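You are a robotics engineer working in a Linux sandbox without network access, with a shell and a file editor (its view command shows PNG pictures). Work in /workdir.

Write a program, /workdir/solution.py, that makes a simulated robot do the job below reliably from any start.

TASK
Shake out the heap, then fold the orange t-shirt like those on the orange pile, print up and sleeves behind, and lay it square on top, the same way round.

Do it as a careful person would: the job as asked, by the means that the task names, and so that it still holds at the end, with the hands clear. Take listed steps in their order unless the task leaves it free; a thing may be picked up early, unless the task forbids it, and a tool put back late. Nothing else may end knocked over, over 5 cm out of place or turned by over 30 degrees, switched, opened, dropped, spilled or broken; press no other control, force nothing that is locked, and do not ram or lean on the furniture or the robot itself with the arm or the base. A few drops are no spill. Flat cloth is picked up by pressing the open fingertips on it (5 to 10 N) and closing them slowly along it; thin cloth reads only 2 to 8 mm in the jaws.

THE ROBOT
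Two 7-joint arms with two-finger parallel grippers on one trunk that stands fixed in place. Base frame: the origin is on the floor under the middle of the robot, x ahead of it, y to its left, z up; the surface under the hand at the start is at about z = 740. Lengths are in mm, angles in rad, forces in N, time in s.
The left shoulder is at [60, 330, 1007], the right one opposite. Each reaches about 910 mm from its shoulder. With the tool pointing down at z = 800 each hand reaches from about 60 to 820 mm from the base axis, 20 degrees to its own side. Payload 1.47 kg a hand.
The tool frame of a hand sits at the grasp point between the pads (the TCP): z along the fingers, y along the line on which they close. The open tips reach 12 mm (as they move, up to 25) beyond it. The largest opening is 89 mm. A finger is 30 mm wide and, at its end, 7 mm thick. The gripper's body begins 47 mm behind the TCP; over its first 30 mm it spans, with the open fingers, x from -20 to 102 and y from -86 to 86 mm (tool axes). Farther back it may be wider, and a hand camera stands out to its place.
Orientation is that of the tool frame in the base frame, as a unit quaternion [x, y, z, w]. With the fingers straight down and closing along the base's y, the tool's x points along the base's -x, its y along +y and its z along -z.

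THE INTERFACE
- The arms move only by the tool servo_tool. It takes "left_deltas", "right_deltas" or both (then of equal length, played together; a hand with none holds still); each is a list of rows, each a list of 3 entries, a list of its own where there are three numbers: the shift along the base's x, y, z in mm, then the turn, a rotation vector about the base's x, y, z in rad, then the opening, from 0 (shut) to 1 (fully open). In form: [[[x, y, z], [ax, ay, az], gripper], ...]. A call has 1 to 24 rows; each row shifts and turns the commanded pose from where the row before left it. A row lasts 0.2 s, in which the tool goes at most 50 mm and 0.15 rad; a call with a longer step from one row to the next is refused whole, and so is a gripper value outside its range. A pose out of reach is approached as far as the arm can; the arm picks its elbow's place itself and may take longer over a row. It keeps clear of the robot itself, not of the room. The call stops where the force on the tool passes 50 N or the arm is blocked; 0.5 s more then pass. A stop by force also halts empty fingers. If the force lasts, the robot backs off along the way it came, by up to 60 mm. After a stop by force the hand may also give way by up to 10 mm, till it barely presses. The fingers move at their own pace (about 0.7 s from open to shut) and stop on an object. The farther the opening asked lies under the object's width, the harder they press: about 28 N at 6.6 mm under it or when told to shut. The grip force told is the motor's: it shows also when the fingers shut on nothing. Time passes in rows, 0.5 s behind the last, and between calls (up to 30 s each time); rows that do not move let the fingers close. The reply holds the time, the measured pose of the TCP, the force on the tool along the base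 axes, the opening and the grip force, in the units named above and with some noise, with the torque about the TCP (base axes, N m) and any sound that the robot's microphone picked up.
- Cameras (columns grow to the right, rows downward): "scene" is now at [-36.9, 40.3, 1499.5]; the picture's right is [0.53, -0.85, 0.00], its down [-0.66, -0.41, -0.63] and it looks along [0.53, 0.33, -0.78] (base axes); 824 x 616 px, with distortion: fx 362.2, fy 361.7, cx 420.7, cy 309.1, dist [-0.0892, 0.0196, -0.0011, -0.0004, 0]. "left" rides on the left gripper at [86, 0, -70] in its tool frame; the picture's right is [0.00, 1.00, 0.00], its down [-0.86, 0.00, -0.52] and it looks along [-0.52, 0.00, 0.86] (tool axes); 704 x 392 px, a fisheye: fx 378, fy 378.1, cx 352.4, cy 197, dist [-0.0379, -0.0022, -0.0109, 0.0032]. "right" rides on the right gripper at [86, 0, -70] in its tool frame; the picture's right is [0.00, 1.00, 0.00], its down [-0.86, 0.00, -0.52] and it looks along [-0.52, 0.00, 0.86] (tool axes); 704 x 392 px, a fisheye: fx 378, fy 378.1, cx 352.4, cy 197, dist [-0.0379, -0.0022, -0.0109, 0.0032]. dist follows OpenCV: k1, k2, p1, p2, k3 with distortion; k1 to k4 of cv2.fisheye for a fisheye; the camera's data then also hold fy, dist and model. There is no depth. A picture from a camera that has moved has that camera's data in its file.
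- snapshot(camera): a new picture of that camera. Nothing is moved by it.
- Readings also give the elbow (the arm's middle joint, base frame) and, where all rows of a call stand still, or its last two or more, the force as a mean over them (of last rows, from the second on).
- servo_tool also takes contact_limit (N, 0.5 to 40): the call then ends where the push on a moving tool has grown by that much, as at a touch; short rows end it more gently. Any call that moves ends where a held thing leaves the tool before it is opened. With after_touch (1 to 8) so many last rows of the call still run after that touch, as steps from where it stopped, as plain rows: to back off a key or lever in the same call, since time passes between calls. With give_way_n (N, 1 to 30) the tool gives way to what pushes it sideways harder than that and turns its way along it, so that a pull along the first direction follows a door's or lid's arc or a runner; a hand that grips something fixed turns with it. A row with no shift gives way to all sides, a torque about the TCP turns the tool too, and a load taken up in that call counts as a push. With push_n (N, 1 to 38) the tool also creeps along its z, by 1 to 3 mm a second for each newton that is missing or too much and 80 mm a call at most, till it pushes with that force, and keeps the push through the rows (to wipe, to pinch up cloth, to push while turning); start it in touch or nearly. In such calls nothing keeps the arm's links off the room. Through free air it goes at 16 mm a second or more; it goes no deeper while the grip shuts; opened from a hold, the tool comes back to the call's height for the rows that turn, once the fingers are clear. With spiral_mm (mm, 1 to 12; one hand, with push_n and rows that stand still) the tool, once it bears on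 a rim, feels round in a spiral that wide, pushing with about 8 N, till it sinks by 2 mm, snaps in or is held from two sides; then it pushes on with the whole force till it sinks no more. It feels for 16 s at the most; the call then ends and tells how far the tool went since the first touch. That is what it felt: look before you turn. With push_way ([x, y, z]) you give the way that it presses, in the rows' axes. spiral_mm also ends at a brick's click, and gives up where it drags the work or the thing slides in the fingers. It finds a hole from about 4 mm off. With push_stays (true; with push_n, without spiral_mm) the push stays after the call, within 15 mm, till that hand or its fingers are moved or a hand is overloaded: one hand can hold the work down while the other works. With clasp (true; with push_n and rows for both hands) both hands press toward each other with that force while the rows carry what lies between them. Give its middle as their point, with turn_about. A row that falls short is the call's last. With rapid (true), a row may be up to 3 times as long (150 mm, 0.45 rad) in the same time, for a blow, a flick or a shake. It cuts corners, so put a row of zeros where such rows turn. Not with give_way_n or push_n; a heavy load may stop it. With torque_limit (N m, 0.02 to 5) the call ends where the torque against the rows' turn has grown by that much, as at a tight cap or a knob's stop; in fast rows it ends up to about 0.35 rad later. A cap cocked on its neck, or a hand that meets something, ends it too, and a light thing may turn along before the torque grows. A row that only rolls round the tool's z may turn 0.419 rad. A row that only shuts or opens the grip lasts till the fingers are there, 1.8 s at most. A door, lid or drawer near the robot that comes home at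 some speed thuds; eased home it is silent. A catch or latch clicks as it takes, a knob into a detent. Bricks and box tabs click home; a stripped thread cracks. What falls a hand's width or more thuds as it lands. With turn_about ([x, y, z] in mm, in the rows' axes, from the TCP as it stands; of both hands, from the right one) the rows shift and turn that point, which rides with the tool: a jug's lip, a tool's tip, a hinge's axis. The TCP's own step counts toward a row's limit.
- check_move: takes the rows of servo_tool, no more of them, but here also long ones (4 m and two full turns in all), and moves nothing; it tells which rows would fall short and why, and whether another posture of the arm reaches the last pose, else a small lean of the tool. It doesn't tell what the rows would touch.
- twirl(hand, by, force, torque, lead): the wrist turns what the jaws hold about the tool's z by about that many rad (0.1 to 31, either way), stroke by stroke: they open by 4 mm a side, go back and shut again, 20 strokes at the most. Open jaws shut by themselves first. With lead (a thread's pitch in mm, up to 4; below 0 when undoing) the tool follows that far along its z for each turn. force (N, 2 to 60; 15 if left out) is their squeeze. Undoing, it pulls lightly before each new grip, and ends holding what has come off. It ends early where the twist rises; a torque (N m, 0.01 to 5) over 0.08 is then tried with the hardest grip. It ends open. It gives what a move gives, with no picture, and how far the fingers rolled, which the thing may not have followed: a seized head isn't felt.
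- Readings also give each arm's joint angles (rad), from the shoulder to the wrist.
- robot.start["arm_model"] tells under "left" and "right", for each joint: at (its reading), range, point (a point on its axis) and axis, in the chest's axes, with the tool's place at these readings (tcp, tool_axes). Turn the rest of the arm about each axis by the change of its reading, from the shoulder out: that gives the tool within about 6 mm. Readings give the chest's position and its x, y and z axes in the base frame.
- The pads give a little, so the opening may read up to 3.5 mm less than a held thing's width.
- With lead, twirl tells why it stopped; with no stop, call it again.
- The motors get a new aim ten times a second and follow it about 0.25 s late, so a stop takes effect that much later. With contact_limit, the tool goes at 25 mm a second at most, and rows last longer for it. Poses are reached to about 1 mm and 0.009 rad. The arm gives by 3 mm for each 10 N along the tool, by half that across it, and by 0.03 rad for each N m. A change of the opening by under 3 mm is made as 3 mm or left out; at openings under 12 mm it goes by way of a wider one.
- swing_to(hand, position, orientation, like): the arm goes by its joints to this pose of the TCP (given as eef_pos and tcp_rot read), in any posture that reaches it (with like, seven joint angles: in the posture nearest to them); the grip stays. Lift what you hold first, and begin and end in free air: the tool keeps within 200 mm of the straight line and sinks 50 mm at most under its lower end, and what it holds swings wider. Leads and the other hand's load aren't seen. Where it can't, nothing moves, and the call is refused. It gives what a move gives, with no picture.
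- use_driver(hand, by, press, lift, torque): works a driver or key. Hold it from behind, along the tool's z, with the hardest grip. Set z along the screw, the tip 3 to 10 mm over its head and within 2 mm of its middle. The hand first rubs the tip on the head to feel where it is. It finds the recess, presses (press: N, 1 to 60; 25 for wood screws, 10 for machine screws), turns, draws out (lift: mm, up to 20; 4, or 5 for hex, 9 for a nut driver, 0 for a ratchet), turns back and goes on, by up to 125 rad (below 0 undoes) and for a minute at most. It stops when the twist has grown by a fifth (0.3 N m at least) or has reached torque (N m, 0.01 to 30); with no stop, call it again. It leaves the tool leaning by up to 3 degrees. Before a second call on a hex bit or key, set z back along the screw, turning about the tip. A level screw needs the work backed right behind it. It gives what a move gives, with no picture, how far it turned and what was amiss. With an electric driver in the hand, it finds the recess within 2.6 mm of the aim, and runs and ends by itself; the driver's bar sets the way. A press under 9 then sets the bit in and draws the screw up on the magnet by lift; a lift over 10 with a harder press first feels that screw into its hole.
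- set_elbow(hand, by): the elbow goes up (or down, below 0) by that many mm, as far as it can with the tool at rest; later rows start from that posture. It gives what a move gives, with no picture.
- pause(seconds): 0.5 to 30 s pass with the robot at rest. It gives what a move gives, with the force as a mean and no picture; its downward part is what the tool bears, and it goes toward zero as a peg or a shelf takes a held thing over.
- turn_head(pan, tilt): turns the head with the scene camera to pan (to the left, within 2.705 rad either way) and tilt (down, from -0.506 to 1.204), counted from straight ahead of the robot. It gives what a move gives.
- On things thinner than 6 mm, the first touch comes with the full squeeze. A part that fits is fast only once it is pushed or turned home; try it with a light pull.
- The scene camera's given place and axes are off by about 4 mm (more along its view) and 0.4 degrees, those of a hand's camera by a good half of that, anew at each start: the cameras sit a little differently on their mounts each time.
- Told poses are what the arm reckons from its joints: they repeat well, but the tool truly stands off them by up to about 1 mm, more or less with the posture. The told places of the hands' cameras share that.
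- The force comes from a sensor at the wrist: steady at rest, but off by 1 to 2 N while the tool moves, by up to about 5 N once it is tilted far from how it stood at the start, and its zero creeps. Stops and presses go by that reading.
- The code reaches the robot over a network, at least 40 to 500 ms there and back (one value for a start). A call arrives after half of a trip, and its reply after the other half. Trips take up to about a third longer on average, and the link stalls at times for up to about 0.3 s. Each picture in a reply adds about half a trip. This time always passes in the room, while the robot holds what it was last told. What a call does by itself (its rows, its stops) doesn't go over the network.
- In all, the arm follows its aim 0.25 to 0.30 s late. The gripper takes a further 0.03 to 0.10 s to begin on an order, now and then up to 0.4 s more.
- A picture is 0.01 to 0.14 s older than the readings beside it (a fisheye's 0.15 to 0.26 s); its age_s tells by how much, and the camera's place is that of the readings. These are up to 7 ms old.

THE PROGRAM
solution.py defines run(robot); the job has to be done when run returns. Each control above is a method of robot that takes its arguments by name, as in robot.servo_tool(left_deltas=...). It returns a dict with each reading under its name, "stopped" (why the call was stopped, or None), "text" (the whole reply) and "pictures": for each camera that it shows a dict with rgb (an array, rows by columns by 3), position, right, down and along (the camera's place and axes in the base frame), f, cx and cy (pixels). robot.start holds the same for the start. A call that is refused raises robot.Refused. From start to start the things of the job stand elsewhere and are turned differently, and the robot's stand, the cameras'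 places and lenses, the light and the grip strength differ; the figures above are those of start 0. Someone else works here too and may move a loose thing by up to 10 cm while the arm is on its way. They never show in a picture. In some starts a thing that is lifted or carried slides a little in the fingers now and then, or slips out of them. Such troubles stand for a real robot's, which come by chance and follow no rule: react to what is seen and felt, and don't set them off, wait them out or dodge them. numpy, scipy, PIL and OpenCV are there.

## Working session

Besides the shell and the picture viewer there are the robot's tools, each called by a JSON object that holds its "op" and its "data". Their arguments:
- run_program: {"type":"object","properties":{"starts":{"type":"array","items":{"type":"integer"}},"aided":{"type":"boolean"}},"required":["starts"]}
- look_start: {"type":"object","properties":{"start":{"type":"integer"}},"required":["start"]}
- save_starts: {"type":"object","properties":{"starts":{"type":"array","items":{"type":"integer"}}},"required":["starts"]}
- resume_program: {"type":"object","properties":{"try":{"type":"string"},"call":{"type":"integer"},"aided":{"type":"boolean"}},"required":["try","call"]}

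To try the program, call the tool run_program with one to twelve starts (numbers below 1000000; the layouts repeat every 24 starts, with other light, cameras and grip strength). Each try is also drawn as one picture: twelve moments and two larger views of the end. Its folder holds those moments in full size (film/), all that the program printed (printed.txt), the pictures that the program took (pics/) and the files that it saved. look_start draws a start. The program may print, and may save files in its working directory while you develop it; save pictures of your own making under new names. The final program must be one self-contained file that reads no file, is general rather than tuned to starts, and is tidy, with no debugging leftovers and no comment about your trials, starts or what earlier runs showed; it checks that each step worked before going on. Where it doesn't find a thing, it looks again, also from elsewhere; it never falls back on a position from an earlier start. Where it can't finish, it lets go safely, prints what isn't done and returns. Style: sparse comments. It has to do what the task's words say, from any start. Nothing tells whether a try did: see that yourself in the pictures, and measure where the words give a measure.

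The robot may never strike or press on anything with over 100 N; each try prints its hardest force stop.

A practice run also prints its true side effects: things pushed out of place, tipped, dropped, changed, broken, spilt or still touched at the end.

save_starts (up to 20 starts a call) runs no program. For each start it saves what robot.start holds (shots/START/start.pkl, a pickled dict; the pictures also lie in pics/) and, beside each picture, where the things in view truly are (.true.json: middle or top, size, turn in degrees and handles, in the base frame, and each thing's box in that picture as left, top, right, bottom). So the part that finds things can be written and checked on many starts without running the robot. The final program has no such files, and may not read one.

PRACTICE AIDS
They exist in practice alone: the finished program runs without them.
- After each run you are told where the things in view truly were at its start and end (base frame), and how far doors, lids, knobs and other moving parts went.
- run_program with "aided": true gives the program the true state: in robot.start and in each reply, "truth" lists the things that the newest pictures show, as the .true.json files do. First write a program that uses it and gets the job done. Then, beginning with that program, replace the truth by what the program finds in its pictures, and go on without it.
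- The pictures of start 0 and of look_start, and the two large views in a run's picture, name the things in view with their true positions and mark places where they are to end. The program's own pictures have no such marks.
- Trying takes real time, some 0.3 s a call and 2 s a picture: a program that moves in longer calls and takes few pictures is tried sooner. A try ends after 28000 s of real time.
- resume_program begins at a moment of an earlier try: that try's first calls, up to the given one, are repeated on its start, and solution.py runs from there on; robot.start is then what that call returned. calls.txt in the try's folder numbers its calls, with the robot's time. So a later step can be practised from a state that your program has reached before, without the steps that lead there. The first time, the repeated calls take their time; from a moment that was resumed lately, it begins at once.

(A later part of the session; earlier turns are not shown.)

{"op": "run_program", "data": {"starts": [0,1,3,5,8,9,10,14,16,17,19,23], "aided": true}}

```text
start 0: the program ran to its end; ended at 252 s after 125 calls; force stops 0; side effects: none; picture: runs/014_start0/film.png
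truly, at the start (base frame, mm): orange t-shirt middle [441.0, 376.0, 772.0], its own corners (two of the hem, then the upper outer ends) [[438.0, 438.0, 742.0], [438.0, 389.0, 741.0], [345.0, 344.0, 741.0], [512.0, 424.0, 741.0]], the middle of its top edge [420.0, 288.0, 744.0], 20% lying open; folded orange t-shirt middle [353.0, 34.0, 771.0], turned -83.0 degrees; folded orange t-shirt middle [365.0, 43.0, 750.0], turned -85.0 degrees; card tray middle [615.0, -45.0, 762.0], turned -90.0 degrees; preamp leaflet middle [824.0, 130.0, 873.0], turned -90.0 degrees; earplug case middle [380.0, -295.0, 749.0], turned -2.0 degrees
truly, at the end (base frame, mm): orange t-shirt middle [361.0, 37.0, 796.0], its own corners (two of the hem, then the upper outer ends) [[431.0, 49.0, 791.0], [444.0, 26.0, 793.0], [388.0, 55.0, 793.0], [410.0, 11.0, 797.0]], the middle of its top edge [459.0, 36.0, 793.0], 25% lying open; earplug case middle [380.0, -295.0, 749.0], turned -2.0 degrees; harmonica middle [265.0, -375.0, 749.0], turned -87.0 degrees; valve carton middle [340.0, -385.0, 752.0], turned -94.0 degrees; pick tin middle [418.0, -390.0, 749.0], turned -85.0 degrees; folded orange t-shirt middle [353.0, 34.0, 771.0], turned -83.0 degrees; guitar tuner middle [497.0, -385.0, 748.0], turned -93.0 degrees; folded orange t-shirt middle [365.0, 43.0, 750.0], turned -85.0 degrees; blue box inner wall middle [390.0, -501.0, 741.0], turned to -0.0 degrees (shut 90.0, open 0.0); blue box wall top middle [390.0, -530.0, 741.0], turned to -0.0 degrees (shut 90.0, open 0.0); blue box right front ear middle [267.0, -561.0, 741.0], turned to -0.0 degrees (shut 90.0, open 0.0); blue box front wall middle [390.0, -560.0, 741.0], turned to -0.0 degrees (shut 90.0, open 0.0)
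truly, parts that move: blue box inner wall turns from 90 (shut) to 0 (open) degrees: -0 at the start, -0 to -0 on the way, -0 at the end; blue box wall top turns from 90 (shut) to 0 (open) degrees: -0 at the start, -0 to -0 on the way, -0 at the end; blue box right front ear turns from 90 (shut) to 0 (open) degrees: -0 at the start, -0 to -0 on the way, -0 at the end; blue box front wall turns from 90 (shut) to 0 (open) degrees: -0 at the start, -0 to -0 on the way, -0 at the end

start 1: the program ran to its end; ended at 198 s after 104 calls; force stops 0; side effects: none; picture: runs/014_start1/film.png
truly, at the start (base frame, mm): orange t-shirt middle [419.0, 384.0, 772.0], its own corners (two of the hem, then the upper outer ends) [[422.0, 322.0, 742.0], [421.0, 371.0, 741.0], [515.0, 416.0, 741.0], [348.0, 337.0, 741.0]], the middle of its top edge [440.0, 473.0, 744.0], 20% lying open; folded orange t-shirt middle [356.0, 15.0, 771.0], turned -94.0 degrees; folded orange t-shirt middle [366.0, 14.0, 750.0], turned -97.0 degrees; card tray middle [615.0, -45.0, 762.0], turned -90.0 degrees
truly, at the end (base frame, mm): orange t-shirt middle [360.0, 17.0, 796.0], its own corners (two of the hem, then the upper outer ends) [[444.0, 33.0, 790.0], [441.0, -9.0, 786.0], [377.0, 16.0, 799.0], [382.0, 4.0, 810.0]], the middle of its top edge [457.0, 0.0, 786.0], 27% lying open; earplug case middle [380.0, -295.0, 749.0], turned -2.0 degrees; harmonica middle [265.0, -375.0, 749.0], turned -87.0 degrees; valve carton middle [340.0, -385.0, 752.0], turned -94.0 degrees; pick tin middle [418.0, -390.0, 749.0], turned -85.0 degrees; folded orange t-shirt middle [356.0, 15.0, 771.0], turned -94.0 degrees; guitar tuner middle [497.0, -385.0, 748.0],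 turned -93.0 degrees; folded orange t-shirt middle [366.0, 14.0, 750.0], turned -97.0 degrees; blue box inner wall middle [390.0, -501.0, 741.0], turned to -0.0 degrees (shut 90.0, open 0.0); blue box wall top middle [390.0, -530.0, 741.0], turned to -0.0 degrees (shut 90.0, open 0.0); blue box right front ear middle [267.0, -561.0, 741.0], turned to -0.0 degrees (shut 90.0, open 0.0); blue box front wall middle [390.0, -560.0, 741.0], turned to -0.0 degrees (shut 90.0, open 0.0)
truly, parts that move: blue box inner wall turns from 90 (shut) to 0 (open) degrees: -0 at the start, -0 to -0 on the way, -0 at the end; blue box wall top turns from 90 (shut) to 0 (open) degrees: -0 at the start, -0 to -0 on the way, -0 at the end; blue box right front ear turns from 90 (shut) to 0 (open) degrees: -0 at the start, -0 to -0 on the way, -0 at the end; blue box front wall turns from 90 (shut) to 0 (open) degrees: -0 at the start, -0 to -0 on the way, -0 at the end

start 3: the program ran to its end; ended at 195 s after 104 calls; force stops 0; side effects: none; picture: runs/014_start3/film.png
truly, at the start (base frame, mm): orange t-shirt middle [569.0, 334.0, 772.0], its own corners (two of the hem, then the upper outer ends) [[572.0, 272.0, 742.0], [571.0, 321.0, 741.0], [665.0, 366.0, 741.0], [498.0, 287.0, 741.0]], the middle of its top edge [590.0, 423.0, 744.0], 20% lying open; folded orange t-shirt middle [512.0, -80.0, 771.0], turned -88.0 degrees; folded orange t-shirt middle [522.0, -76.0, 750.0], turned -91.0 degrees
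truly, at the end (base frame, mm): orange t-shirt middle [515.0, -76.0, 796.0], its own corners (two of the hem, then the upper outer ends) [[587.0, -52.0, 790.0], [589.0, -105.0, 794.0], [540.0, -62.0, 789.0], [545.0, -113.0, 803.0]], the middle of its top edge [616.0, -102.0, 783.0], 26% lying open; harmonica middle [415.0, -425.0, 749.0], turned -87.0 degrees; folded orange t-shirt middle [512.0, -80.0, 771.0], turned -88.0 degrees; earplug case middle [530.0, -345.0, 749.0], turned -2.0 degrees; folded orange t-shirt middle [522.0, -76.0, 750.0], turned -91.0 degrees; valve carton middle [490.0, -435.0, 752.0], turned -94.0 degrees; pick tin middle [568.0, -440.0, 749.0], turned -85.0 degrees
truly, parts that move: blue box inner wall turns from 90 (shut) to 0 (open) degrees: -0 at the start, -0 to -0 on the way, -0 at the end; blue box wall top turns from 90 (shut) to 0 (open) degrees: -0 at the start, -0 to -0 on the way, -0 at the end

start 5: the program ran to its end; ended at 190 s after 104 calls; force stops 0; side effects: none; picture: runs/014_start5/film.png
truly, at the start (base frame, mm): orange t-shirt middle [569.0, 334.0, 772.0], its own corners (two of the hem, then the upper outer ends) [[572.0, 272.0, 742.0], [571.0, 321.0, 741.0], [665.0, 366.0, 741.0], [498.0, 287.0, 741.0]], the middle of its top edge [590.0, 423.0, 744.0], 20% lying open; folded orange t-shirt middle [504.0, -46.0, 771.0], turned -87.0 degrees; folded orange t-shirt middle [515.0, -41.0, 750.0], turned -90.0 degrees
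truly, at the end (base frame, mm): orange t-shirt middle [518.0, -34.0, 794.0], its own corners (two of the hem, then the upper outer ends) [[585.0, -11.0, 789.0], [596.0, -49.0, 791.0], [562.0, -39.0, 789.0], [566.0, -51.0, 802.0]], the middle of its top edge [622.0, -43.0, 768.0], 29% lying open; harmonica middle [415.0, -425.0, 749.0], turned -87.0 degrees; folded orange t-shirt middle [504.0, -46.0, 771.0], turned -87.0 degrees; earplug case middle [530.0, -345.0, 749.0], turned -2.0 degrees; folded orange t-shirt middle [515.0, -41.0, 750.0], turned -90.0 degrees; valve carton middle [490.0, -435.0, 752.0], turned -94.0 degrees; pick tin middle [568.0, -440.0, 749.0], turned -85.0 degrees
truly, parts that move: blue box inner wall turns from 90 (shut) to 0 (open) degrees: -0 at the start, -0 to -0 on the way, -0 at the end

start 8: the program ran to its end; ended at 192 s after 104 calls; force stops 0; side effects: none; picture: runs/014_start8/film.png
truly, at the start (base frame, mm): orange t-shirt middle [469.0, 334.0, 772.0], its own corners (two of the hem, then the upper outer ends) [[472.0, 272.0, 742.0], [471.0, 321.0, 741.0], [565.0, 366.0, 741.0], [398.0, 287.0, 741.0]], the middle of its top edge [490.0, 423.0, 744.0], 20% lying open; folded orange t-shirt middle [391.0, -80.0, 771.0], turned -95.0 degrees; folded orange t-shirt middle [401.0, -81.0, 750.0], turned -98.0 degrees
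truly, at the end (base frame, mm): orange t-shirt middle [403.0, -73.0, 793.0], its own corners (two of the hem, then the upper outer ends) [[466.0, -70.0, 791.0], [467.0, -85.0, 790.0], [456.0, -63.0, 790.0], [457.0, -111.0, 798.0]], the middle of its top edge [513.0, -94.0, 771.0], 29% lying open; folded orange t-shirt middle [391.0, -80.0, 771.0], turned -95.0 degrees; earplug case middle [430.0, -345.0, 749.0], turned -2.0 degrees; harmonica middle [315.0, -425.0, 749.0], turned -87.0 degrees; folded orange t-shirt middle [401.0, -81.0, 750.0], turned -98.0 degrees; valve carton middle [390.0, -435.0, 752.0], turned -94.0 degrees; pick tin middle [468.0, -440.0, 749.0], turned -85.0 degrees; guitar tuner middle [547.0, -435.0, 748.0], turned -93.0 degrees
truly, parts that move: blue box inner wall turns from 90 (shut) to 0 (open) degrees: -0 at the start, -0 to -0 on the way, -0 at the end; blue box wall top turns from 90 (shut) to 0 (open) degrees: -0 at the start, -0 to -0 on the way, -0 at the end

start 9: the program ran to its end; ended at 186 s after 104 calls; force stops 0; side effects: none; picture: runs/014_start9/film.png
truly, at the start (base frame, mm): orange t-shirt middle [419.0, 384.0, 772.0], its own corners (two of the hem, then the upper outer ends) [[422.0, 322.0, 742.0], [421.0, 371.0, 741.0], [515.0, 416.0, 741.0], [348.0, 337.0, 741.0]], the middle of its top edge [440.0, 473.0, 744.0], 20% lying open; folded orange t-shirt middle [335.0, -21.0, 771.0], turned -88.0 degrees; folded orange t-shirt middle [345.0, -17.0, 750.0], turned -91.0 degrees; card tray middle [605.0, -39.0, 762.0], turned -88.0 degrees
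truly, at the end (base frame, mm): orange t-shirt middle [344.0, -18.0, 794.0], its own corners (two of the hem, then the upper outer ends) [[406.0, -3.0, 786.0], [407.0, -51.0, 789.0], [403.0, 0.0, 792.0], [398.0, -44.0, 795.0]], the middle of its top edge [454.0, -25.0, 769.0], 30% lying open; earplug case middle [380.0, -295.0, 749.0], turned -2.0 degrees; harmonica middle [265.0, -375.0, 749.0], turned -87.0 degrees; valve carton middle [340.0, -385.0, 752.0], turned -94.0 degrees; pick tin middle [418.0, -390.0, 749.0], turned -85.0 degrees; folded orange t-shirt middle [335.0, -21.0, 771.0], turned -88.0 degrees; folded orange t-shirt middle [345.0, -17.0, 750.0], turned -91.0 degrees; guitar tuner middle [497.0, -385.0, 748.0], turned -93.0 degrees; blue box inner wall middle [390.0, -501.0, 741.0], turned to -0.0 degrees (shut 90.0, open 0.0); blue box wall top middle [390.0, -530.0, 741.0], turned to -0.0 degrees (shut 90.0, open 0.0); blue box right front ear middle [267.0, -561.0, 741.0], turned to -0.0 degrees (shut 90.0, open 0.0); blue box front wall middle [390.0, -560.0, 741.0], turned to -0.0 degrees (shut 90.0, open 0.0)
truly, parts that move: blue box inner wall turns from 90 (shut) to 0 (open) degrees: -0 at the start, -0 to -0 on the way, -0 at the end; blue box wall top turns from 90 (shut) to 0 (open) degrees: -0 at the start, -0 to -0 on the way, -0 at the end; blue box right front ear turns from 90 (shut) to 0 (open) degrees: -0 at the start, -0 to -0 on the way, -0 at the end; blue box front wall turns from 90 (shut) to 0 (open) degrees: -0 at the start, -0 to -0 on the way, -0 at the end

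start 10: the program ran to its end; ended at 190 s after 107 calls; force stops 0; side effects: none; picture: runs/014_start10/film.png
truly, at the start (base frame, mm): orange t-shirt middle [519.0, 334.0, 772.0], its own corners (two of the hem, then the upper outer ends) [[522.0, 272.0, 742.0], [521.0, 321.0, 741.0], [615.0, 366.0, 741.0], [448.0, 287.0, 741.0]], the middle of its top edge [540.0, 423.0, 744.0], 20% lying open; folded orange t-shirt middle [448.0, -48.0, 771.0], turned -79.0 degrees; folded orange t-shirt middle [458.0, -36.0, 750.0], turned -81.0 degrees; card tray middle [715.0, -95.0, 762.0], turned -90.0 degrees; earplug case middle [480.0, -345.0, 749.0], turned -2.0 degrees
truly, at the end (base frame, mm): orange t-shirt middle [452.0, -49.0, 795.0], its own corners (two of the hem, then the upper outer ends) [[519.0, -28.0, 791.0], [528.0, -52.0, 788.0], [486.0, -34.0, 793.0], [504.0, -69.0, 796.0]], the middle of its top edge [558.0, -31.0, 783.0], 28% lying open; harmonica middle [365.0, -425.0, 749.0], turned -87.0 degrees; earplug case middle [480.0, -345.0, 749.0], turned -2.0 degrees; folded orange t-shirt middle [448.0, -48.0, 771.0], turned -79.0 degrees; valve carton middle [440.0, -435.0, 752.0], turned -94.0 degrees; folded orange t-shirt middle [458.0, -36.0, 750.0], turned -81.0 degrees; pick tin middle [518.0, -440.0, 749.0], turned -85.0 degrees

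start 14: the program ran to its end; ended at 171 s after 104 calls; force stops 0; side effects: none; picture: runs/014_start14/film.png
truly, at the start (base frame, mm): orange t-shirt middle [469.0, 384.0, 772.0], its own corners (two of the hem, then the upper outer ends) [[472.0, 322.0, 742.0], [471.0, 371.0, 741.0], [565.0, 416.0, 741.0], [398.0, 337.0, 741.0]], the middle of its top edge [490.0, 473.0, 744.0], 20% lying open; folded orange t-shirt middle [410.0, 40.0, 771.0], turned -84.0 degrees; folded orange t-shirt middle [422.0, 48.0, 750.0], turned -87.0 degrees
truly, at the end (base frame, mm): orange t-shirt middle [410.0, 42.0, 785.0], its own corners (two of the hem, then the upper outer ends) [[457.0, 168.0, 742.0], [473.0, -65.0, 744.0], [428.0, -4.0, 786.0], [461.0, 35.0, 789.0]], the middle of its top edge [534.0, 48.0, 772.0], 39% lying open; harmonica middle [315.0, -375.0, 749.0], turned -87.0 degrees; earplug case middle [430.0, -295.0, 749.0], turned -2.0 degrees; valve carton middle [390.0, -385.0, 752.0], turned -94.0 degrees; pick tin middle [468.0, -390.0, 749.0], turned -85.0 degrees; folded orange t-shirt middle [410.0, 40.0, 771.0], turned -84.0 degrees; folded orange t-shirt middle [422.0, 48.0, 750.0], turned -87.0 degrees; guitar tuner middle [547.0, -385.0, 748.0], turned -93.0 degrees; blue box inner wall middle [440.0, -501.0, 741.0], turned to -0.0 degrees (shut 90.0, open 0.0); blue box right front ear middle [317.0, -561.0, 741.0], turned to -0.0 degrees (shut 90.0, open 0.0); blue box wall top middle [440.0, -530.0, 741.0], turned to -0.0 degrees (shut 90.0, open 0.0)
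truly, parts that move: blue box inner wall turns from 90 (shut) to 0 (open) degrees: -0 at the start, -0 to -0 on the way, -0 at the end; blue box right front ear turns from 90 (shut) to 0 (open) degrees: -0 at the start, -0 to -0 on the way, -0 at the end; blue box wall top turns from 90 (shut) to 0 (open) degrees: -0 at the start, -0 to -0 on the way, -0 at the end

start 16: the program ran to its end; ended at 241 s after 125 calls; force stops 0; side effects: none; picture: runs/014_start16/film.png
truly, at the start (base frame, mm): orange t-shirt middle [491.0, 426.0, 772.0], its own corners (two of the hem, then the upper outer ends) [[488.0, 488.0, 742.0], [488.0, 439.0, 741.0], [395.0, 394.0, 741.0], [562.0, 474.0, 741.0]], the middle of its top edge [470.0, 338.0, 744.0], 20% lying open; folded orange t-shirt middle [399.0, -14.0, 771.0], turned -83.0 degrees; folded orange t-shirt middle [410.0, -4.0, 750.0], turned -86.0 degrees; card tray middle [665.0, 5.0, 762.0], turned -90.0 degrees; earplug case middle [430.0, -245.0, 749.0], turned -2.0 degrees
truly, at the end (base frame, mm): orange t-shirt middle [399.0, -23.0, 795.0], its own corners (two of the hem, then the upper outer ends) [[475.0, -7.0, 792.0], [481.0, -55.0, 786.0], [429.0, 5.0, 793.0], [448.0, -36.0, 796.0]], the middle of its top edge [507.0, -7.0, 783.0], 28% lying open; harmonica middle [315.0, -325.0, 749.0], turned -87.0 degrees; valve carton middle [390.0, -335.0, 752.0], turned -94.0 degrees; earplug case middle [430.0, -245.0, 749.0], turned -2.0 degrees; pick tin middle [468.0, -340.0, 749.0], turned -85.0 degrees; folded orange t-shirt middle [399.0, -14.0, 771.0], turned -83.0 degrees; blue box inner wall middle [440.0, -451.0, 741.0], turned to -0.0 degrees (shut 90.0, open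 0.0); folded orange t-shirt middle [410.0, -4.0, 750.0], turned -86.0 degrees; guitar tuner middle [547.0, -335.0, 748.0], turned -93.0 degrees; blue box right front ear middle [317.0, -511.0, 741.0], turned to -0.0 degrees (shut 90.0, open 0.0); blue box wall top middle [440.0, -480.0, 741.0], turned to -0.0 degrees (shut 90.0, open 0.0); blue box front wall middle [440.0, -510.0, 741.0], turned to -0.0 degrees (shut 90.0, open 0.0)
truly, parts that move: blue box inner wall turns from 90 (shut) to 0 (open) degrees: -0 at the start, -0 to -0 on the way, -0 at the end; blue box right front ear turns from 90 (shut) to 0 (open) degrees: -0 at the start, -0 to -0 on the way, -0 at the end; blue box wall top turns from 90 (shut) to 0 (open) degrees: -0 at the start, -0 to -0 on the way, -0 at the end; blue box front wall turns from 90 (shut) to 0 (open) degrees: -0 at the start, -0 to -0 on the way, -0 at the end; blue box left front ear turns from 90 (shut) to 0 (open) degrees: -0 at the start, -0 to -0 on the way, -0 at the end

start 17: the program ran to its end; ended at 200 s after 104 calls; force stops 0; side effects: none; picture: runs/014_start17/film.png
truly, at the start (base frame, mm): orange t-shirt middle [569.0, 334.0, 772.0], its own corners (two of the hem, then the upper outer ends) [[572.0, 272.0, 742.0], [572.0, 321.0, 741.0], [665.0, 366.0, 741.0], [498.0, 286.0, 741.0]], the middle of its top edge [590.0, 422.0, 744.0], 20% lying open; folded orange t-shirt middle [507.0, -112.0, 771.0], turned -91.0 degrees; folded orange t-shirt middle [517.0, -110.0, 750.0], turned -93.0 degrees
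truly, at the end (base frame, mm): orange t-shirt middle [514.0, -110.0, 794.0], its own corners (two of the hem, then the upper outer ends) [[586.0, -84.0, 788.0], [592.0, -136.0, 787.0], [547.0, -95.0, 794.0], [567.0, -150.0, 805.0]], the middle of its top edge [627.0, -120.0, 775.0], 29% lying open; harmonica middle [415.0, -425.0, 749.0], turned -87.0 degrees; folded orange t-shirt middle [507.0, -112.0, 771.0], turned -91.0 degrees; earplug case middle [530.0, -345.0, 749.0], turned -2.0 degrees; folded orange t-shirt middle [517.0, -110.0, 750.0], turned -93.0 degrees; valve carton middle [490.0, -435.0, 752.0], turned -94.0 degrees; pick tin middle [568.0, -440.0, 749.0], turned -85.0 degrees
truly, parts that move: blue box inner wall turns from 90 (shut) to 0 (open) degrees: -0 at the start, -0 to -0 on the way, -0 at the end; blue box wall top turns from 90 (shut) to 0 (open) degrees: -0 at the start, -0 to -0 on the way, -0 at the end; blue box front wall turns from 90 (shut) to 0 (open) degrees: -0 at the start, -0 to -0 on the way, -0 at the end; blue box left front ear turns from 90 (shut) to 0 (open) degrees: -0 at the start, -0 to -0 on the way, -0 at the end

start 19: the program ran to its end; ended at 158 s after 92 calls; force stops 0; side effects: none; picture: runs/014_start19/film.png
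truly, at the start (base frame, mm): orange t-shirt middle [469.0, 434.0, 772.0], its own corners (two of the hem, then the upper outer ends) [[472.0, 372.0, 742.0], [472.0, 421.0, 741.0], [565.0, 466.0, 741.0], [398.0, 386.0, 741.0]], the middle of its top edge [490.0, 522.0, 744.0], 20% lying open; folded orange t-shirt middle [396.0, 113.0, 771.0], turned -96.0 degrees; folded orange t-shirt middle [406.0, 111.0, 750.0], turned -98.0 degrees; card tray middle [665.0, 5.0, 762.0], turned -90.0 degrees; earplug case middle [430.0, -245.0, 749.0], turned -2.0 degrees; valve carton middle [390.0, -335.0, 752.0], turned -94.0 degrees; pick tin middle [468.0, -340.0, 749.0], turned -85.0 degrees; guitar tuner middle [547.0, -335.0, 748.0], turned -93.0 degrees
truly, at the end (base frame, mm): orange t-shirt middle [482.0, 484.0, 751.0], its own corners (two of the hem, then the upper outer ends) [[684.0, 449.0, 770.0], [592.0, 404.0, 761.0], [389.0, 515.0, 763.0], [363.0, 490.0, 753.0]], the middle of its top edge [300.0, 540.0, 742.0], 46% lying open; harmonica middle [315.0, -325.0, 749.0], turned -87.0 degrees; valve carton middle [390.0, -335.0, 752.0], turned -94.0 degrees; earplug case middle [430.0, -245.0, 749.0], turned -2.0 degrees; pick tin middle [468.0, -340.0, 749.0], turned -85.0 degrees; folded orange t-shirt middle [396.0, 113.0, 771.0], turned -96.0 degrees; blue box inner wall middle [440.0, -451.0, 741.0], turned to -0.0 degrees (shut 90.0, open 0.0); folded orange t-shirt middle [406.0, 111.0, 750.0], turned -98.0 degrees; guitar tuner middle [547.0, -335.0, 748.0], turned -93.0 degrees; blue box right front ear middle [317.0, -511.0, 741.0], turned to -0.0 degrees (shut 90.0, open 0.0); blue box wall top middle [440.0, -480.0, 741.0], turned to -0.0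 degrees (shut 90.0, open 0.0); blue box front wall middle [440.0, -510.0, 741.0], turned to -0.0 degrees (shut 90.0, open 0.0)
truly, parts that move: blue box inner wall turns from 90 (shut) to 0 (open) degrees: -0 at the start, -0 to -0 on the way, -0 at the end; blue box right front ear turns from 90 (shut) to 0 (open) degrees: -0 at the start, -0 to -0 on the way, -0 at the end; blue box wall top turns from 90 (shut) to 0 (open) degrees: -0 at the start, -0 to -0 on the way, -0 at the end; blue box front wall turns from 90 (shut) to 0 (open) degrees: -0 at the start, -0 to -0 on the way, -0 at the end

start 23: the program ran to its end; ended at 215 s after 125 calls; force stops 0; side effects: none; picture: runs/014_start23/film.png
truly, at the start (base frame, mm): orange t-shirt middle [491.0, 426.0, 772.0], its own corners (two of the hem, then the upper outer ends) [[488.0, 488.0, 742.0], [488.0, 439.0, 741.0], [395.0, 394.0, 741.0], [562.0, 474.0, 741.0]], the middle of its top edge [470.0, 338.0, 744.0], 20% lying open; folded orange t-shirt middle [405.0, 9.0, 771.0], turned -92.0 degrees; folded orange t-shirt middle [415.0, 11.0, 750.0], turned -94.0 degrees; card tray middle [665.0, 5.0, 762.0], turned -90.0 degrees; earplug case middle [430.0, -245.0, 749.0], turned -2.0 degrees; preamp leaflet middle [874.0, 180.0, 873.0], turned -90.0 degrees
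truly, at the end (base frame, mm): orange t-shirt middle [418.0, 12.0, 794.0], its own corners (two of the hem, then the upper outer ends) [[482.0, 24.0, 791.0], [485.0, -28.0, 789.0], [452.0, 26.0, 791.0], [474.0, -14.0, 793.0]], the middle of its top edge [524.0, -6.0, 775.0], 29% lying open; harmonica middle [315.0, -325.0, 749.0], turned -87.0 degrees; valve carton middle [390.0, -335.0, 752.0], turned -94.0 degrees; earplug case middle [430.0, -245.0, 749.0], turned -2.0 degrees; pick tin middle [468.0, -340.0, 749.0], turned -85.0 degrees; folded orange t-shirt middle [405.0, 9.0, 771.0], turned -92.0 degrees; blue box inner wall middle [440.0, -451.0, 741.0], turned to -0.0 degrees (shut 90.0, open 0.0); folded orange t-shirt middle [415.0, 11.0, 750.0], turned -94.0 degrees; guitar tuner middle [547.0, -335.0, 748.0], turned -93.0 degrees; blue box right front ear middle [317.0, -511.0, 741.0], turned to -0.0 degrees (shut 90.0, open 0.0); blue box wall top middle [440.0, -480.0, 741.0], turned to -0.0 degrees (shut 90.0, open 0.0); blue box front wall middle [440.0, -510.0, 741.0], turned to -0.0 degrees (shut 90.0, open 0.0)
truly, parts that move: blue box inner wall turns from 90 (shut) to 0 (open) degrees: -0 at the start, -0 to -0 on the way, -0 at the end; blue box right front ear turns from 90 (shut) to 0 (open) degrees: -0 at the start, -0 to -0 on the way, -0 at the end; blue box wall top turns from 90 (shut) to 0 (open) degrees: -0 at the start, -0 to -0 on the way, -0 at the end; blue box front wall turns from 90 (shut) to 0 (open) degrees: -0 at the start, -0 to -0 on the way, -0 at the end
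```

```bash
cd /workdir/dev; cat head.py motion.py vision.py
```

```text
import cv2
import numpy as np
from scipy import ndimage, optimize
from scipy.spatial.transform import Rotation

TABLE = 740.0


def unit(v):
    return np.asarray(v, float) / (np.linalg.norm(v) + 1e-9)


def polar(a):
    return np.array([np.cos(a), np.sin(a)])


def angle(v):
    return float(np.arctan2(v[1], v[0]))


def left_of(v):
    return np.array([-v[1], v[0]])


def wrap(a, period=2 * np.pi):
    return (a + period / 2) % period - period / 2


def at(xy, height):
    return np.array([xy[0], xy[1], TABLE + height])


HANDS = ('left', 'right')
SHOULDER = {'left': np.array([60.0, 330.0, 1007.0]), 'right': np.array([60.0, -330.0, 1007.0])}
REACH = 630.0
PINCH = 0.45

# A pose is [x, y, z, heading of the tool's x, lean toward x, lean toward y, opening].


class Trouble(Exception):
    """A step did not work; the hands have to let go and look again."""


def rotation(pose):
    return Rotation.from_rotvec([pose[5], -pose[4], 0]) * Rotation.from_euler('xz', [np.pi, pose[3]])


def stretch(hand, position, lean):
    """Distance from the shoulder to the wrist."""
    tilt = np.linalg.norm(lean)
    axis = np.append(unit(lean) * np.sin(tilt), -np.cos(tilt))
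    to_wrist = position - 247 * axis - SHOULDER[hand]
    along = to_wrist @ axis
    return np.hypot(along, np.linalg.norm(to_wrist - along * axis) - 76)


def outward(hand, position):
    return angle(np.asarray(position)[:2] - SHOULDER[hand][:2])


def needed_lean(hand, position, way=None, most=1.2, base=(0, 0)):
    way = polar(outward(hand, position) if way is None else way)
    leans = base + way * np.arange(0, most + 0.01, 0.04)[:, None]
    stretches = np.array([stretch(hand, position, lean) for lean in leans])
    easy = stretches < REACH - 15
    return leans[np.argmax(easy) if easy.any() else np.argmin(stretches)]


def depth(pose):
    """How far the open hand's lowest point lies under the TCP."""
    half = 7 + 44.5 * pose[6]
    points = [[x, s * y, z] for s in (-1, 1) for x, y, z in (
        (-15, half, 24), (15, half, 24), (-20, half + 40, -47), (20, half + 40, -47), (102, 25, -47))]
    return -rotation(pose).apply(points)[:, 2].min()


def make_pose(hand, position, heading, opening=0.0, lean=None):
    lean = needed_lean(hand, position) if lean is None else lean
    return np.concatenate([position, [heading], lean, [opening]])


def hover(hand, xy, gap, heading, opening=0.0, lean=(0, 0)):
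    """The pose that keeps the fingertips at xy, that far over the table, leaning on as the reach demands."""
    lean = needed_lean(hand, at(xy, gap + 24), most=0.85 if gap < 150 else 1.2, base=lean)
    pose = np.concatenate([at(xy, 0), [heading], lean, [opening]])
    pose[:2] -= 15 * rotation(pose).apply([0, 0, 1])[:2]
    pose[2] += gap + depth(pose)
    return pose


def touching(hand, xy, heading, opening=PINCH, camera_down=0.0):
    """Both fingertips on the table round xy, leaning only as the reach demands; None if it is too far."""
    camera_up = np.cos(heading - outward(hand, xy)) >= 0 and not camera_down
    way = polar(heading) * (1 if camera_up else -1)
    tilt = np.linalg.norm(needed_lean(hand, at(xy, 24), angle(way), 0.8 if camera_up else 0.52))
    tilt = max(tilt, camera_down)
    back = 24 * np.sin(tilt) - 15 * np.cos(tilt) * min(1, tilt / 0.15)
    pose = np.concatenate([at(xy - back * way, 0), [heading], tilt * way, [opening]])
    pose[2] += depth(pose)
    return pose if stretch(hand, pose[:3], pose[4:6]) < REACH else None


def elbow_room(hand, pose):
    """Distance from the wrist to the other arm's shoulder."""
    other = SHOULDER[hand] * [1, -1, 1]
    return np.linalg.norm(pose[:3] - rotation(pose).apply([0, 0, 247]) - other)


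def pinch_pose(hand, xy, across, opening=PINCH):
    """A touching pose that closes as nearly along `across` as the reach allows."""
    out = outward(hand, xy)
    poses = [touching(hand, xy, out + share * wrap(across + np.pi / 2 - out, np.pi), opening)
             for share in np.linspace(1, 0, 7)]
    poses = [pose for pose in poses if pose is not None]
    if not poses:
        raise Trouble('the cloth is out of reach')
    return max(poses, key=lambda pose: min(elbow_room(hand, pose), 225))


def changed(pose, shift=(0, 0, 0), opening=None):
    pose = pose.copy()
    pose[:3] += shift
    if opening is not None:
        pose[6] = opening
    return pose


class Arms:
    def __init__(self, robot):
        self.robot = robot
        self.pose = {hand: np.append(np.zeros(6), min(1, robot.start[hand + '_gripper_width'] / 88)) for hand in HANDS}
        self.read(robot.start)

    def read(self, reply):
        self.reply = reply
        for (hand, pose), sense in zip(self.pose.items(), (1, -1)):
            turn = Rotation.from_quat(reply[hand + '_tcp_rot'])
            axis = turn.apply([0, 0, 1])
            pose[:3] = reply[hand + '_eef_pos']
            pose[4:6] = unit(axis[:2]) * np.arccos(np.clip(-axis[2], -1, 1))
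            upright = Rotation.from_rotvec([-pose[5], pose[4], 0]) * turn
            rough = outward(hand, pose) + sense * reply[hand + '_joint angles'][6]
            pose[3] = rough + wrap(angle(upright.apply([1, 0, 0])) - rough)

    def force(self, hand):
        return np.array(self.reply[hand + '_wrist_force'])

    def holds(self, hand):
        return self.reply[hand + '_gripper_width'] > 1.0

    def go(self, paths, step=48.0, **options):
        """Move the hands in step with each other through their lists of poses."""
        paths = {hand: np.vstack([self.pose[hand], path]) for hand, path in paths.items()}
        turn = 0.42 if options.get('rapid') else 0.14
        rows = {hand: [] for hand in paths}
        for leg in np.stack(list(paths.values()), 1)[1:] - np.stack(list(paths.values()), 1)[:-1]:
            need = np.maximum(np.linalg.norm(leg[:, :3], axis=1) / step,
                              (np.abs(leg[:, 3]) + np.linalg.norm(leg[:, 4:6], axis=1)) / turn)
            count = max(1, int(np.ceil(need.max())))
            for hand, change in zip(paths, leg):
                rows[hand] += [change / count] * count
        poses = {hand: paths[hand][0] + np.cumsum([np.zeros(7)] + rows[hand], axis=0) for hand in paths}
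        for first in range(0, len(next(iter(rows.values()))), 24):
            deltas = {}
            for hand in paths:
                part = poses[hand][first:first + 25]
                deltas[hand + '_deltas'] = [
                    [(b - a)[:3].tolist(), (rotation(b) * rotation(a).inv()).as_rotvec().tolist(),
                     float(np.clip(round(b[6], 3), 0, 1))] for a, b in zip(part, part[1:])]
                self.pose[hand][6] = np.clip(part[-1][6], 0, 1)
            self.read(self.robot.servo_tool(**deltas, **options))
            if self.reply['stopped'] and 'contact_limit' in options:
                break
            if self.reply['stopped']:
                raise Trouble(self.reply['stopped'])
        return max(np.linalg.norm(self.pose[hand][:3] - path[-1, :3]) for hand, path in paths.items())

    def swing(self, hand, pose, posture):
        try:
            self.read(self.robot.swing_to(hand=hand, position=pose[:3].tolist(),
                                          orientation=rotation(pose).as_quat().tolist(), like=posture))
            note('swing', self.reply['left_joint angles'])
        except self.robot.Refused:
            note('swing refused')

    def pinch(self, poses, slides, thickness=4.0, force=7.0, least=1.4):
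        """Press on the cloth and close along it, while each hand slides a little. Returns the hands left empty."""
        above = {hand: changed(pose, (0, 0, thickness + 70)) for hand, pose in poses.items()}
        if not any(self.go(above, step=90, rapid=True) < 8 for _ in range(3)):
            raise Trouble('a hand cannot get over the cloth')
        if self.go({hand: changed(pose, (0, 0, thickness + 1)) for hand, pose in poses.items()}, step=35) > 12:
            raise Trouble('a hand cannot get down to the cloth')
        self.go({hand: [changed(self.pose[hand], np.append((1 - share) * slides[hand], 0), share * pose[6])
                        for share in (1, 1, 0.8, 0.6, 0.36, 0, 0)] for hand, pose in poses.items()},
                push_n=force, push_way=[0, 0, -1])
        note('pinch', [(self.reply[h + '_gripper_width'], self.reply[h + '_gripper_force'], self.pose[h][2] - poses[h][2]) for h in poses])
        return [hand for hand in poses if self.reply[hand + '_gripper_width'] < least]

    def tip(self, hand):
        """Where the fingertips are, seen from above."""
        pose = self.pose[hand]
        return pose[:2] + 15 * rotation(pose).apply([0, 0, 1])[:2]

    def release(self, hands, away=(0, 0), opening=0.4):
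        self.go({hand: [changed(self.pose[hand], shift, opening) for shift in (
            (0, 0, 0), (away[0] / 2, away[1] / 2, 12), (away[0], away[1], 80))] for hand in hands}, step=40)


MM = 1.5
ORIGIN = np.array([60.0, -330.0])
GRID = np.stack(np.meshgrid(np.arange(660), np.arange(860)), -1) * MM + ORIGIN


def disc(mm):
    n = 2 * int(round(mm / MM)) + 1
    return cv2.getStructuringElement(cv2.MORPH_ELLIPSE, (n, n))


def morph(mask, op, mm):
    return cv2.morphologyEx(mask.astype(np.uint8), op, disc(mm)) > 0


def sample(image, points):
    px = (np.asarray(points, float) - ORIGIN) / MM
    return ndimage.map_coordinates(image, [px[..., 1], px[..., 0]], order=1, mode='nearest')


def project(picture, points):
    """Pixels of base-frame points in a hand camera's fisheye picture."""
    d = points - picture['position']
    x, y, z = (d @ np.asarray(picture[k]) for k in ('right', 'down', 'along'))
    r = np.hypot(x, y) + 1e-9
    t = np.arctan2(r, z)
    scale = np.minimum(t, 1.3) * np.polyval([*picture['dist'][::-1], 1], np.minimum(t, 1.3) ** 2) / r
    return picture['f'] * x * scale + picture['cx'], picture['fy'] * y * scale + picture['cy']


def top_view(pictures, height=5.0):
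    """The pictures blended into one view from above of the plane at that height."""
    points = np.dstack([GRID, np.full(GRID.shape[:2], TABLE + height)])
    total, weights = 0.0, 0.0
    for picture in pictures:
        u, v = (c.astype(np.float32) for c in project(picture, points))
        rows, cols = picture['rgb'].shape[:2]
        usable = np.zeros((rows, cols), np.uint8)
        usable[4:int(0.58 * rows), 35:-35] = 1
        usable[4:-4, int(0.36 * cols):int(0.64 * cols)] = 1
        weight = cv2.remap(cv2.distanceTransform(usable, cv2.DIST_L2, 3), u, v, cv2.INTER_LINEAR)
        weight = weight[..., None] ** 4
        total = total + weight * cv2.remap(picture['rgb'], u, v, cv2.INTER_CUBIC)
        weights = weights + weight
    return (total / (weights + 1e-6)).astype(np.float32)


def redness(view):
    soft = cv2.GaussianBlur(view, (0, 0), 1.0)
    return (soft[..., 0] - soft[..., 1]) / (soft[..., 0] + soft[..., 1] + 8)


def cloth_mask(view):
    """Orange cloth with its print, and the print's dark ink alone."""
    red = redness(view)
    light = cv2.GaussianBlur(view[..., 0], (0, 0), 1.0)
    lit = light > 0.4 * np.percentile(light[light > 0], 80)
    wood = np.median(red[lit])
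    orange = np.median(red[lit & (red > wood + 0.7 * (np.percentile(red[lit], 99) - wood))])
    cloth = morph(red > wood + 0.55 * (orange - wood), cv2.MORPH_OPEN, 3)
    dark = (light > 0) & (light < 0.55 * np.median(light[cloth & lit])) & ~cloth
    blue = cv2.GaussianBlur(view[..., 2], (0, 0), 1.5)
    ink = morph(dark & (blue > 0.45 * light), cv2.MORPH_OPEN, 3) & morph(cloth, cv2.MORPH_CLOSE, 45)
    return ndimage.binary_fill_holes(morph(cloth | ink, cv2.MORPH_CLOSE, 2)), ink


def blobs(mask, least=12000):
    labels, n = ndimage.label(mask)
    sizes = np.bincount(labels.ravel())[1:] * MM ** 2
    return [labels == k + 1 for k in np.argsort(-sizes) if sizes[k] > least]


def outline(mask, step=2.0):
    """The mask's edge, anticlockwise from above, at even steps."""
    contours, _ = cv2.findContours(mask.astype(np.uint8), cv2.RETR_EXTERNAL, cv2.CHAIN_APPROX_NONE)
    line = max(contours, key=len)[:, 0] * MM + ORIGIN
    if cv2.contourArea(line.astype(np.float32), True) < 0:
        line = line[::-1]
    line = ndimage.gaussian_filter1d(line, 1.0, axis=0, mode='wrap')
    line = np.vstack([line, line[:1]])
    run = np.append(0, np.cumsum(np.linalg.norm(np.diff(line, axis=0), axis=1)))
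    even = np.arange(0, run[-1], step)
    return np.stack([np.interp(even, run, line[:, k]) for k in (0, 1)], 1)


def bends(line, reach):
    """How far the outline turns outward at each point, in rad."""
    before, after = line - np.roll(line, reach, 0), np.roll(line, -reach, 0) - line
    return wrap(np.arctan2(after[:, 1], after[:, 0]) - np.arctan2(before[:, 1], before[:, 0]))


def corners(line, reach=6, least=0.5):
    bend = bends(line, reach)
    return np.flatnonzero((bend == ndimage.maximum_filter1d(bend, 2 * reach + 1, mode='wrap')) & (bend > least))


def seams(view):
    """Depth of thin dark lines, as a share of the brightness round them."""
    light = np.log(cv2.GaussianBlur(view[..., 0] + view[..., 1], (0, 0), 1.0) + 5)
    return cv2.morphologyEx(light, cv2.MORPH_BLACKHAT, disc(6))


def find_collars(line):
    """Notches in the outline that are shaped like the neck opening, best first."""
    found, n, tips = [], len(line), corners(line)
    for i in tips:
        for j in tips:
            span = (j - i) % n
            width = np.linalg.norm(line[j] - line[i])
            if not (70 < width < 122 and 2 * span < 1.35 * width + 10):
                continue
            across = unit(line[j] - line[i])
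            frame = np.array([across, left_of(across)])
            middle = (line[i] + line[j]) / 2
            u, v = frame @ (line[np.arange(i, i + span + 1) % n] - middle).T
            arc = 1 - np.abs(2 * u / width) ** 2.6
            dip = (arc @ v) / (arc @ arc)
            error = np.sqrt(np.mean((v - dip * arc) ** 2))
            if not (6 < dip < 28 and error < 3.2):
                continue
            sides = []
            for start, way in ((i, -1), (j, 1)):
                edge = line[(start + way * np.arange(8, 48)) % n]
                first = frame @ unit(edge[16] - edge[0])
                slope = np.arctan2(first[1], way * first[0])
                off = np.abs((edge - edge[0]) @ left_of(first @ frame))
                bad = np.flatnonzero(off > 4 + 0.25 * np.maximum(0, 2 * np.arange(40) - 32))
                straight = 16 + 2 * (bad[0] if len(bad) else 40)
                sides.append((edge[-1], slope, straight if 0.05 < slope < 0.95 else 0))
            found.append(dict(middle=middle, frame=frame, width=width, dip=dip, error=error, sides=sides))
    return sorted(found, key=lambda c: c['error'] - 0.03 * sum(s[2] for s in c['sides']))


def neckline_depth(view, collar):
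    """Strength of the front's deep neck seam below the collar; the back has none there."""
    lines = seams(view)
    t = np.linspace(0.5, np.pi - 0.5, 30)
    return max(np.percentile(sample(lines, collar['middle'] + np.stack(
        [shift + half * np.cos(t), deep * np.sin(t)], 1) @ collar['frame']), 35)
        for half in np.arange(48, 70, 3) for deep in np.arange(52, 82, 2) for shift in (-4, 0, 4))


def run_around(flags, index):
    """First and last index of the run of true flags round the index."""
    labels, _ = ndimage.label(flags)
    where = np.flatnonzero(labels == labels[index])
    return where[0], where[-1]


def bench(view, cloth, shirt):
    """Where the bare bench top shows round the shirt, and the things that stand on it."""
    soft = cv2.GaussianBlur(view, (0, 0), 2.0)
    red, light = redness(soft), soft[..., 1]
    yellow = (soft[..., 1] - soft[..., 2]) / (soft[..., 1] + soft[..., 2] + 8)
    ring = morph(shirt, cv2.MORPH_DILATE, 90) & ~morph(cloth, cv2.MORPH_DILATE, 15) & (light > 0)
    wood_red, wood_yellow, wood_light = (np.median(a[ring]) for a in (red, yellow, light))
    tinted = red > wood_red + 0.22 * (np.median(red[shirt]) - wood_red)
    bare = (yellow > 0.62 * wood_yellow) & (light > 0.5 * wood_light) & ~tinted
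    things = np.zeros_like(bare)
    beside = morph(shirt, cv2.MORPH_DILATE, 16)
    for thing in blobs(morph(tinted & ~morph(shirt, cv2.MORPH_DILATE, 12), cv2.MORPH_OPEN, 6), 3000):
        if not (thing & beside).any() or (thing & cloth).any():
            things |= ndimage.binary_fill_holes(thing)
    return bare, things


def signed_distance(mask):
    inside, outside = (cv2.distanceTransform(m.astype(np.uint8), cv2.DIST_L2, 5) for m in (mask, ~mask))
    return (inside - outside) * MM


def pile_like(blob, ink):
    """Whether a blob is a neat rectangle with the print on it."""
    _, size, _ = cv2.minAreaRect(outline(blob).astype(np.float32))
    return (150 < min(size) < 270 and max(size) < 310 and blob.sum() * MM ** 2 > 0.82 * size[0] * size[1]
            and (blob & ink).sum() * MM ** 2 > 1500)
```

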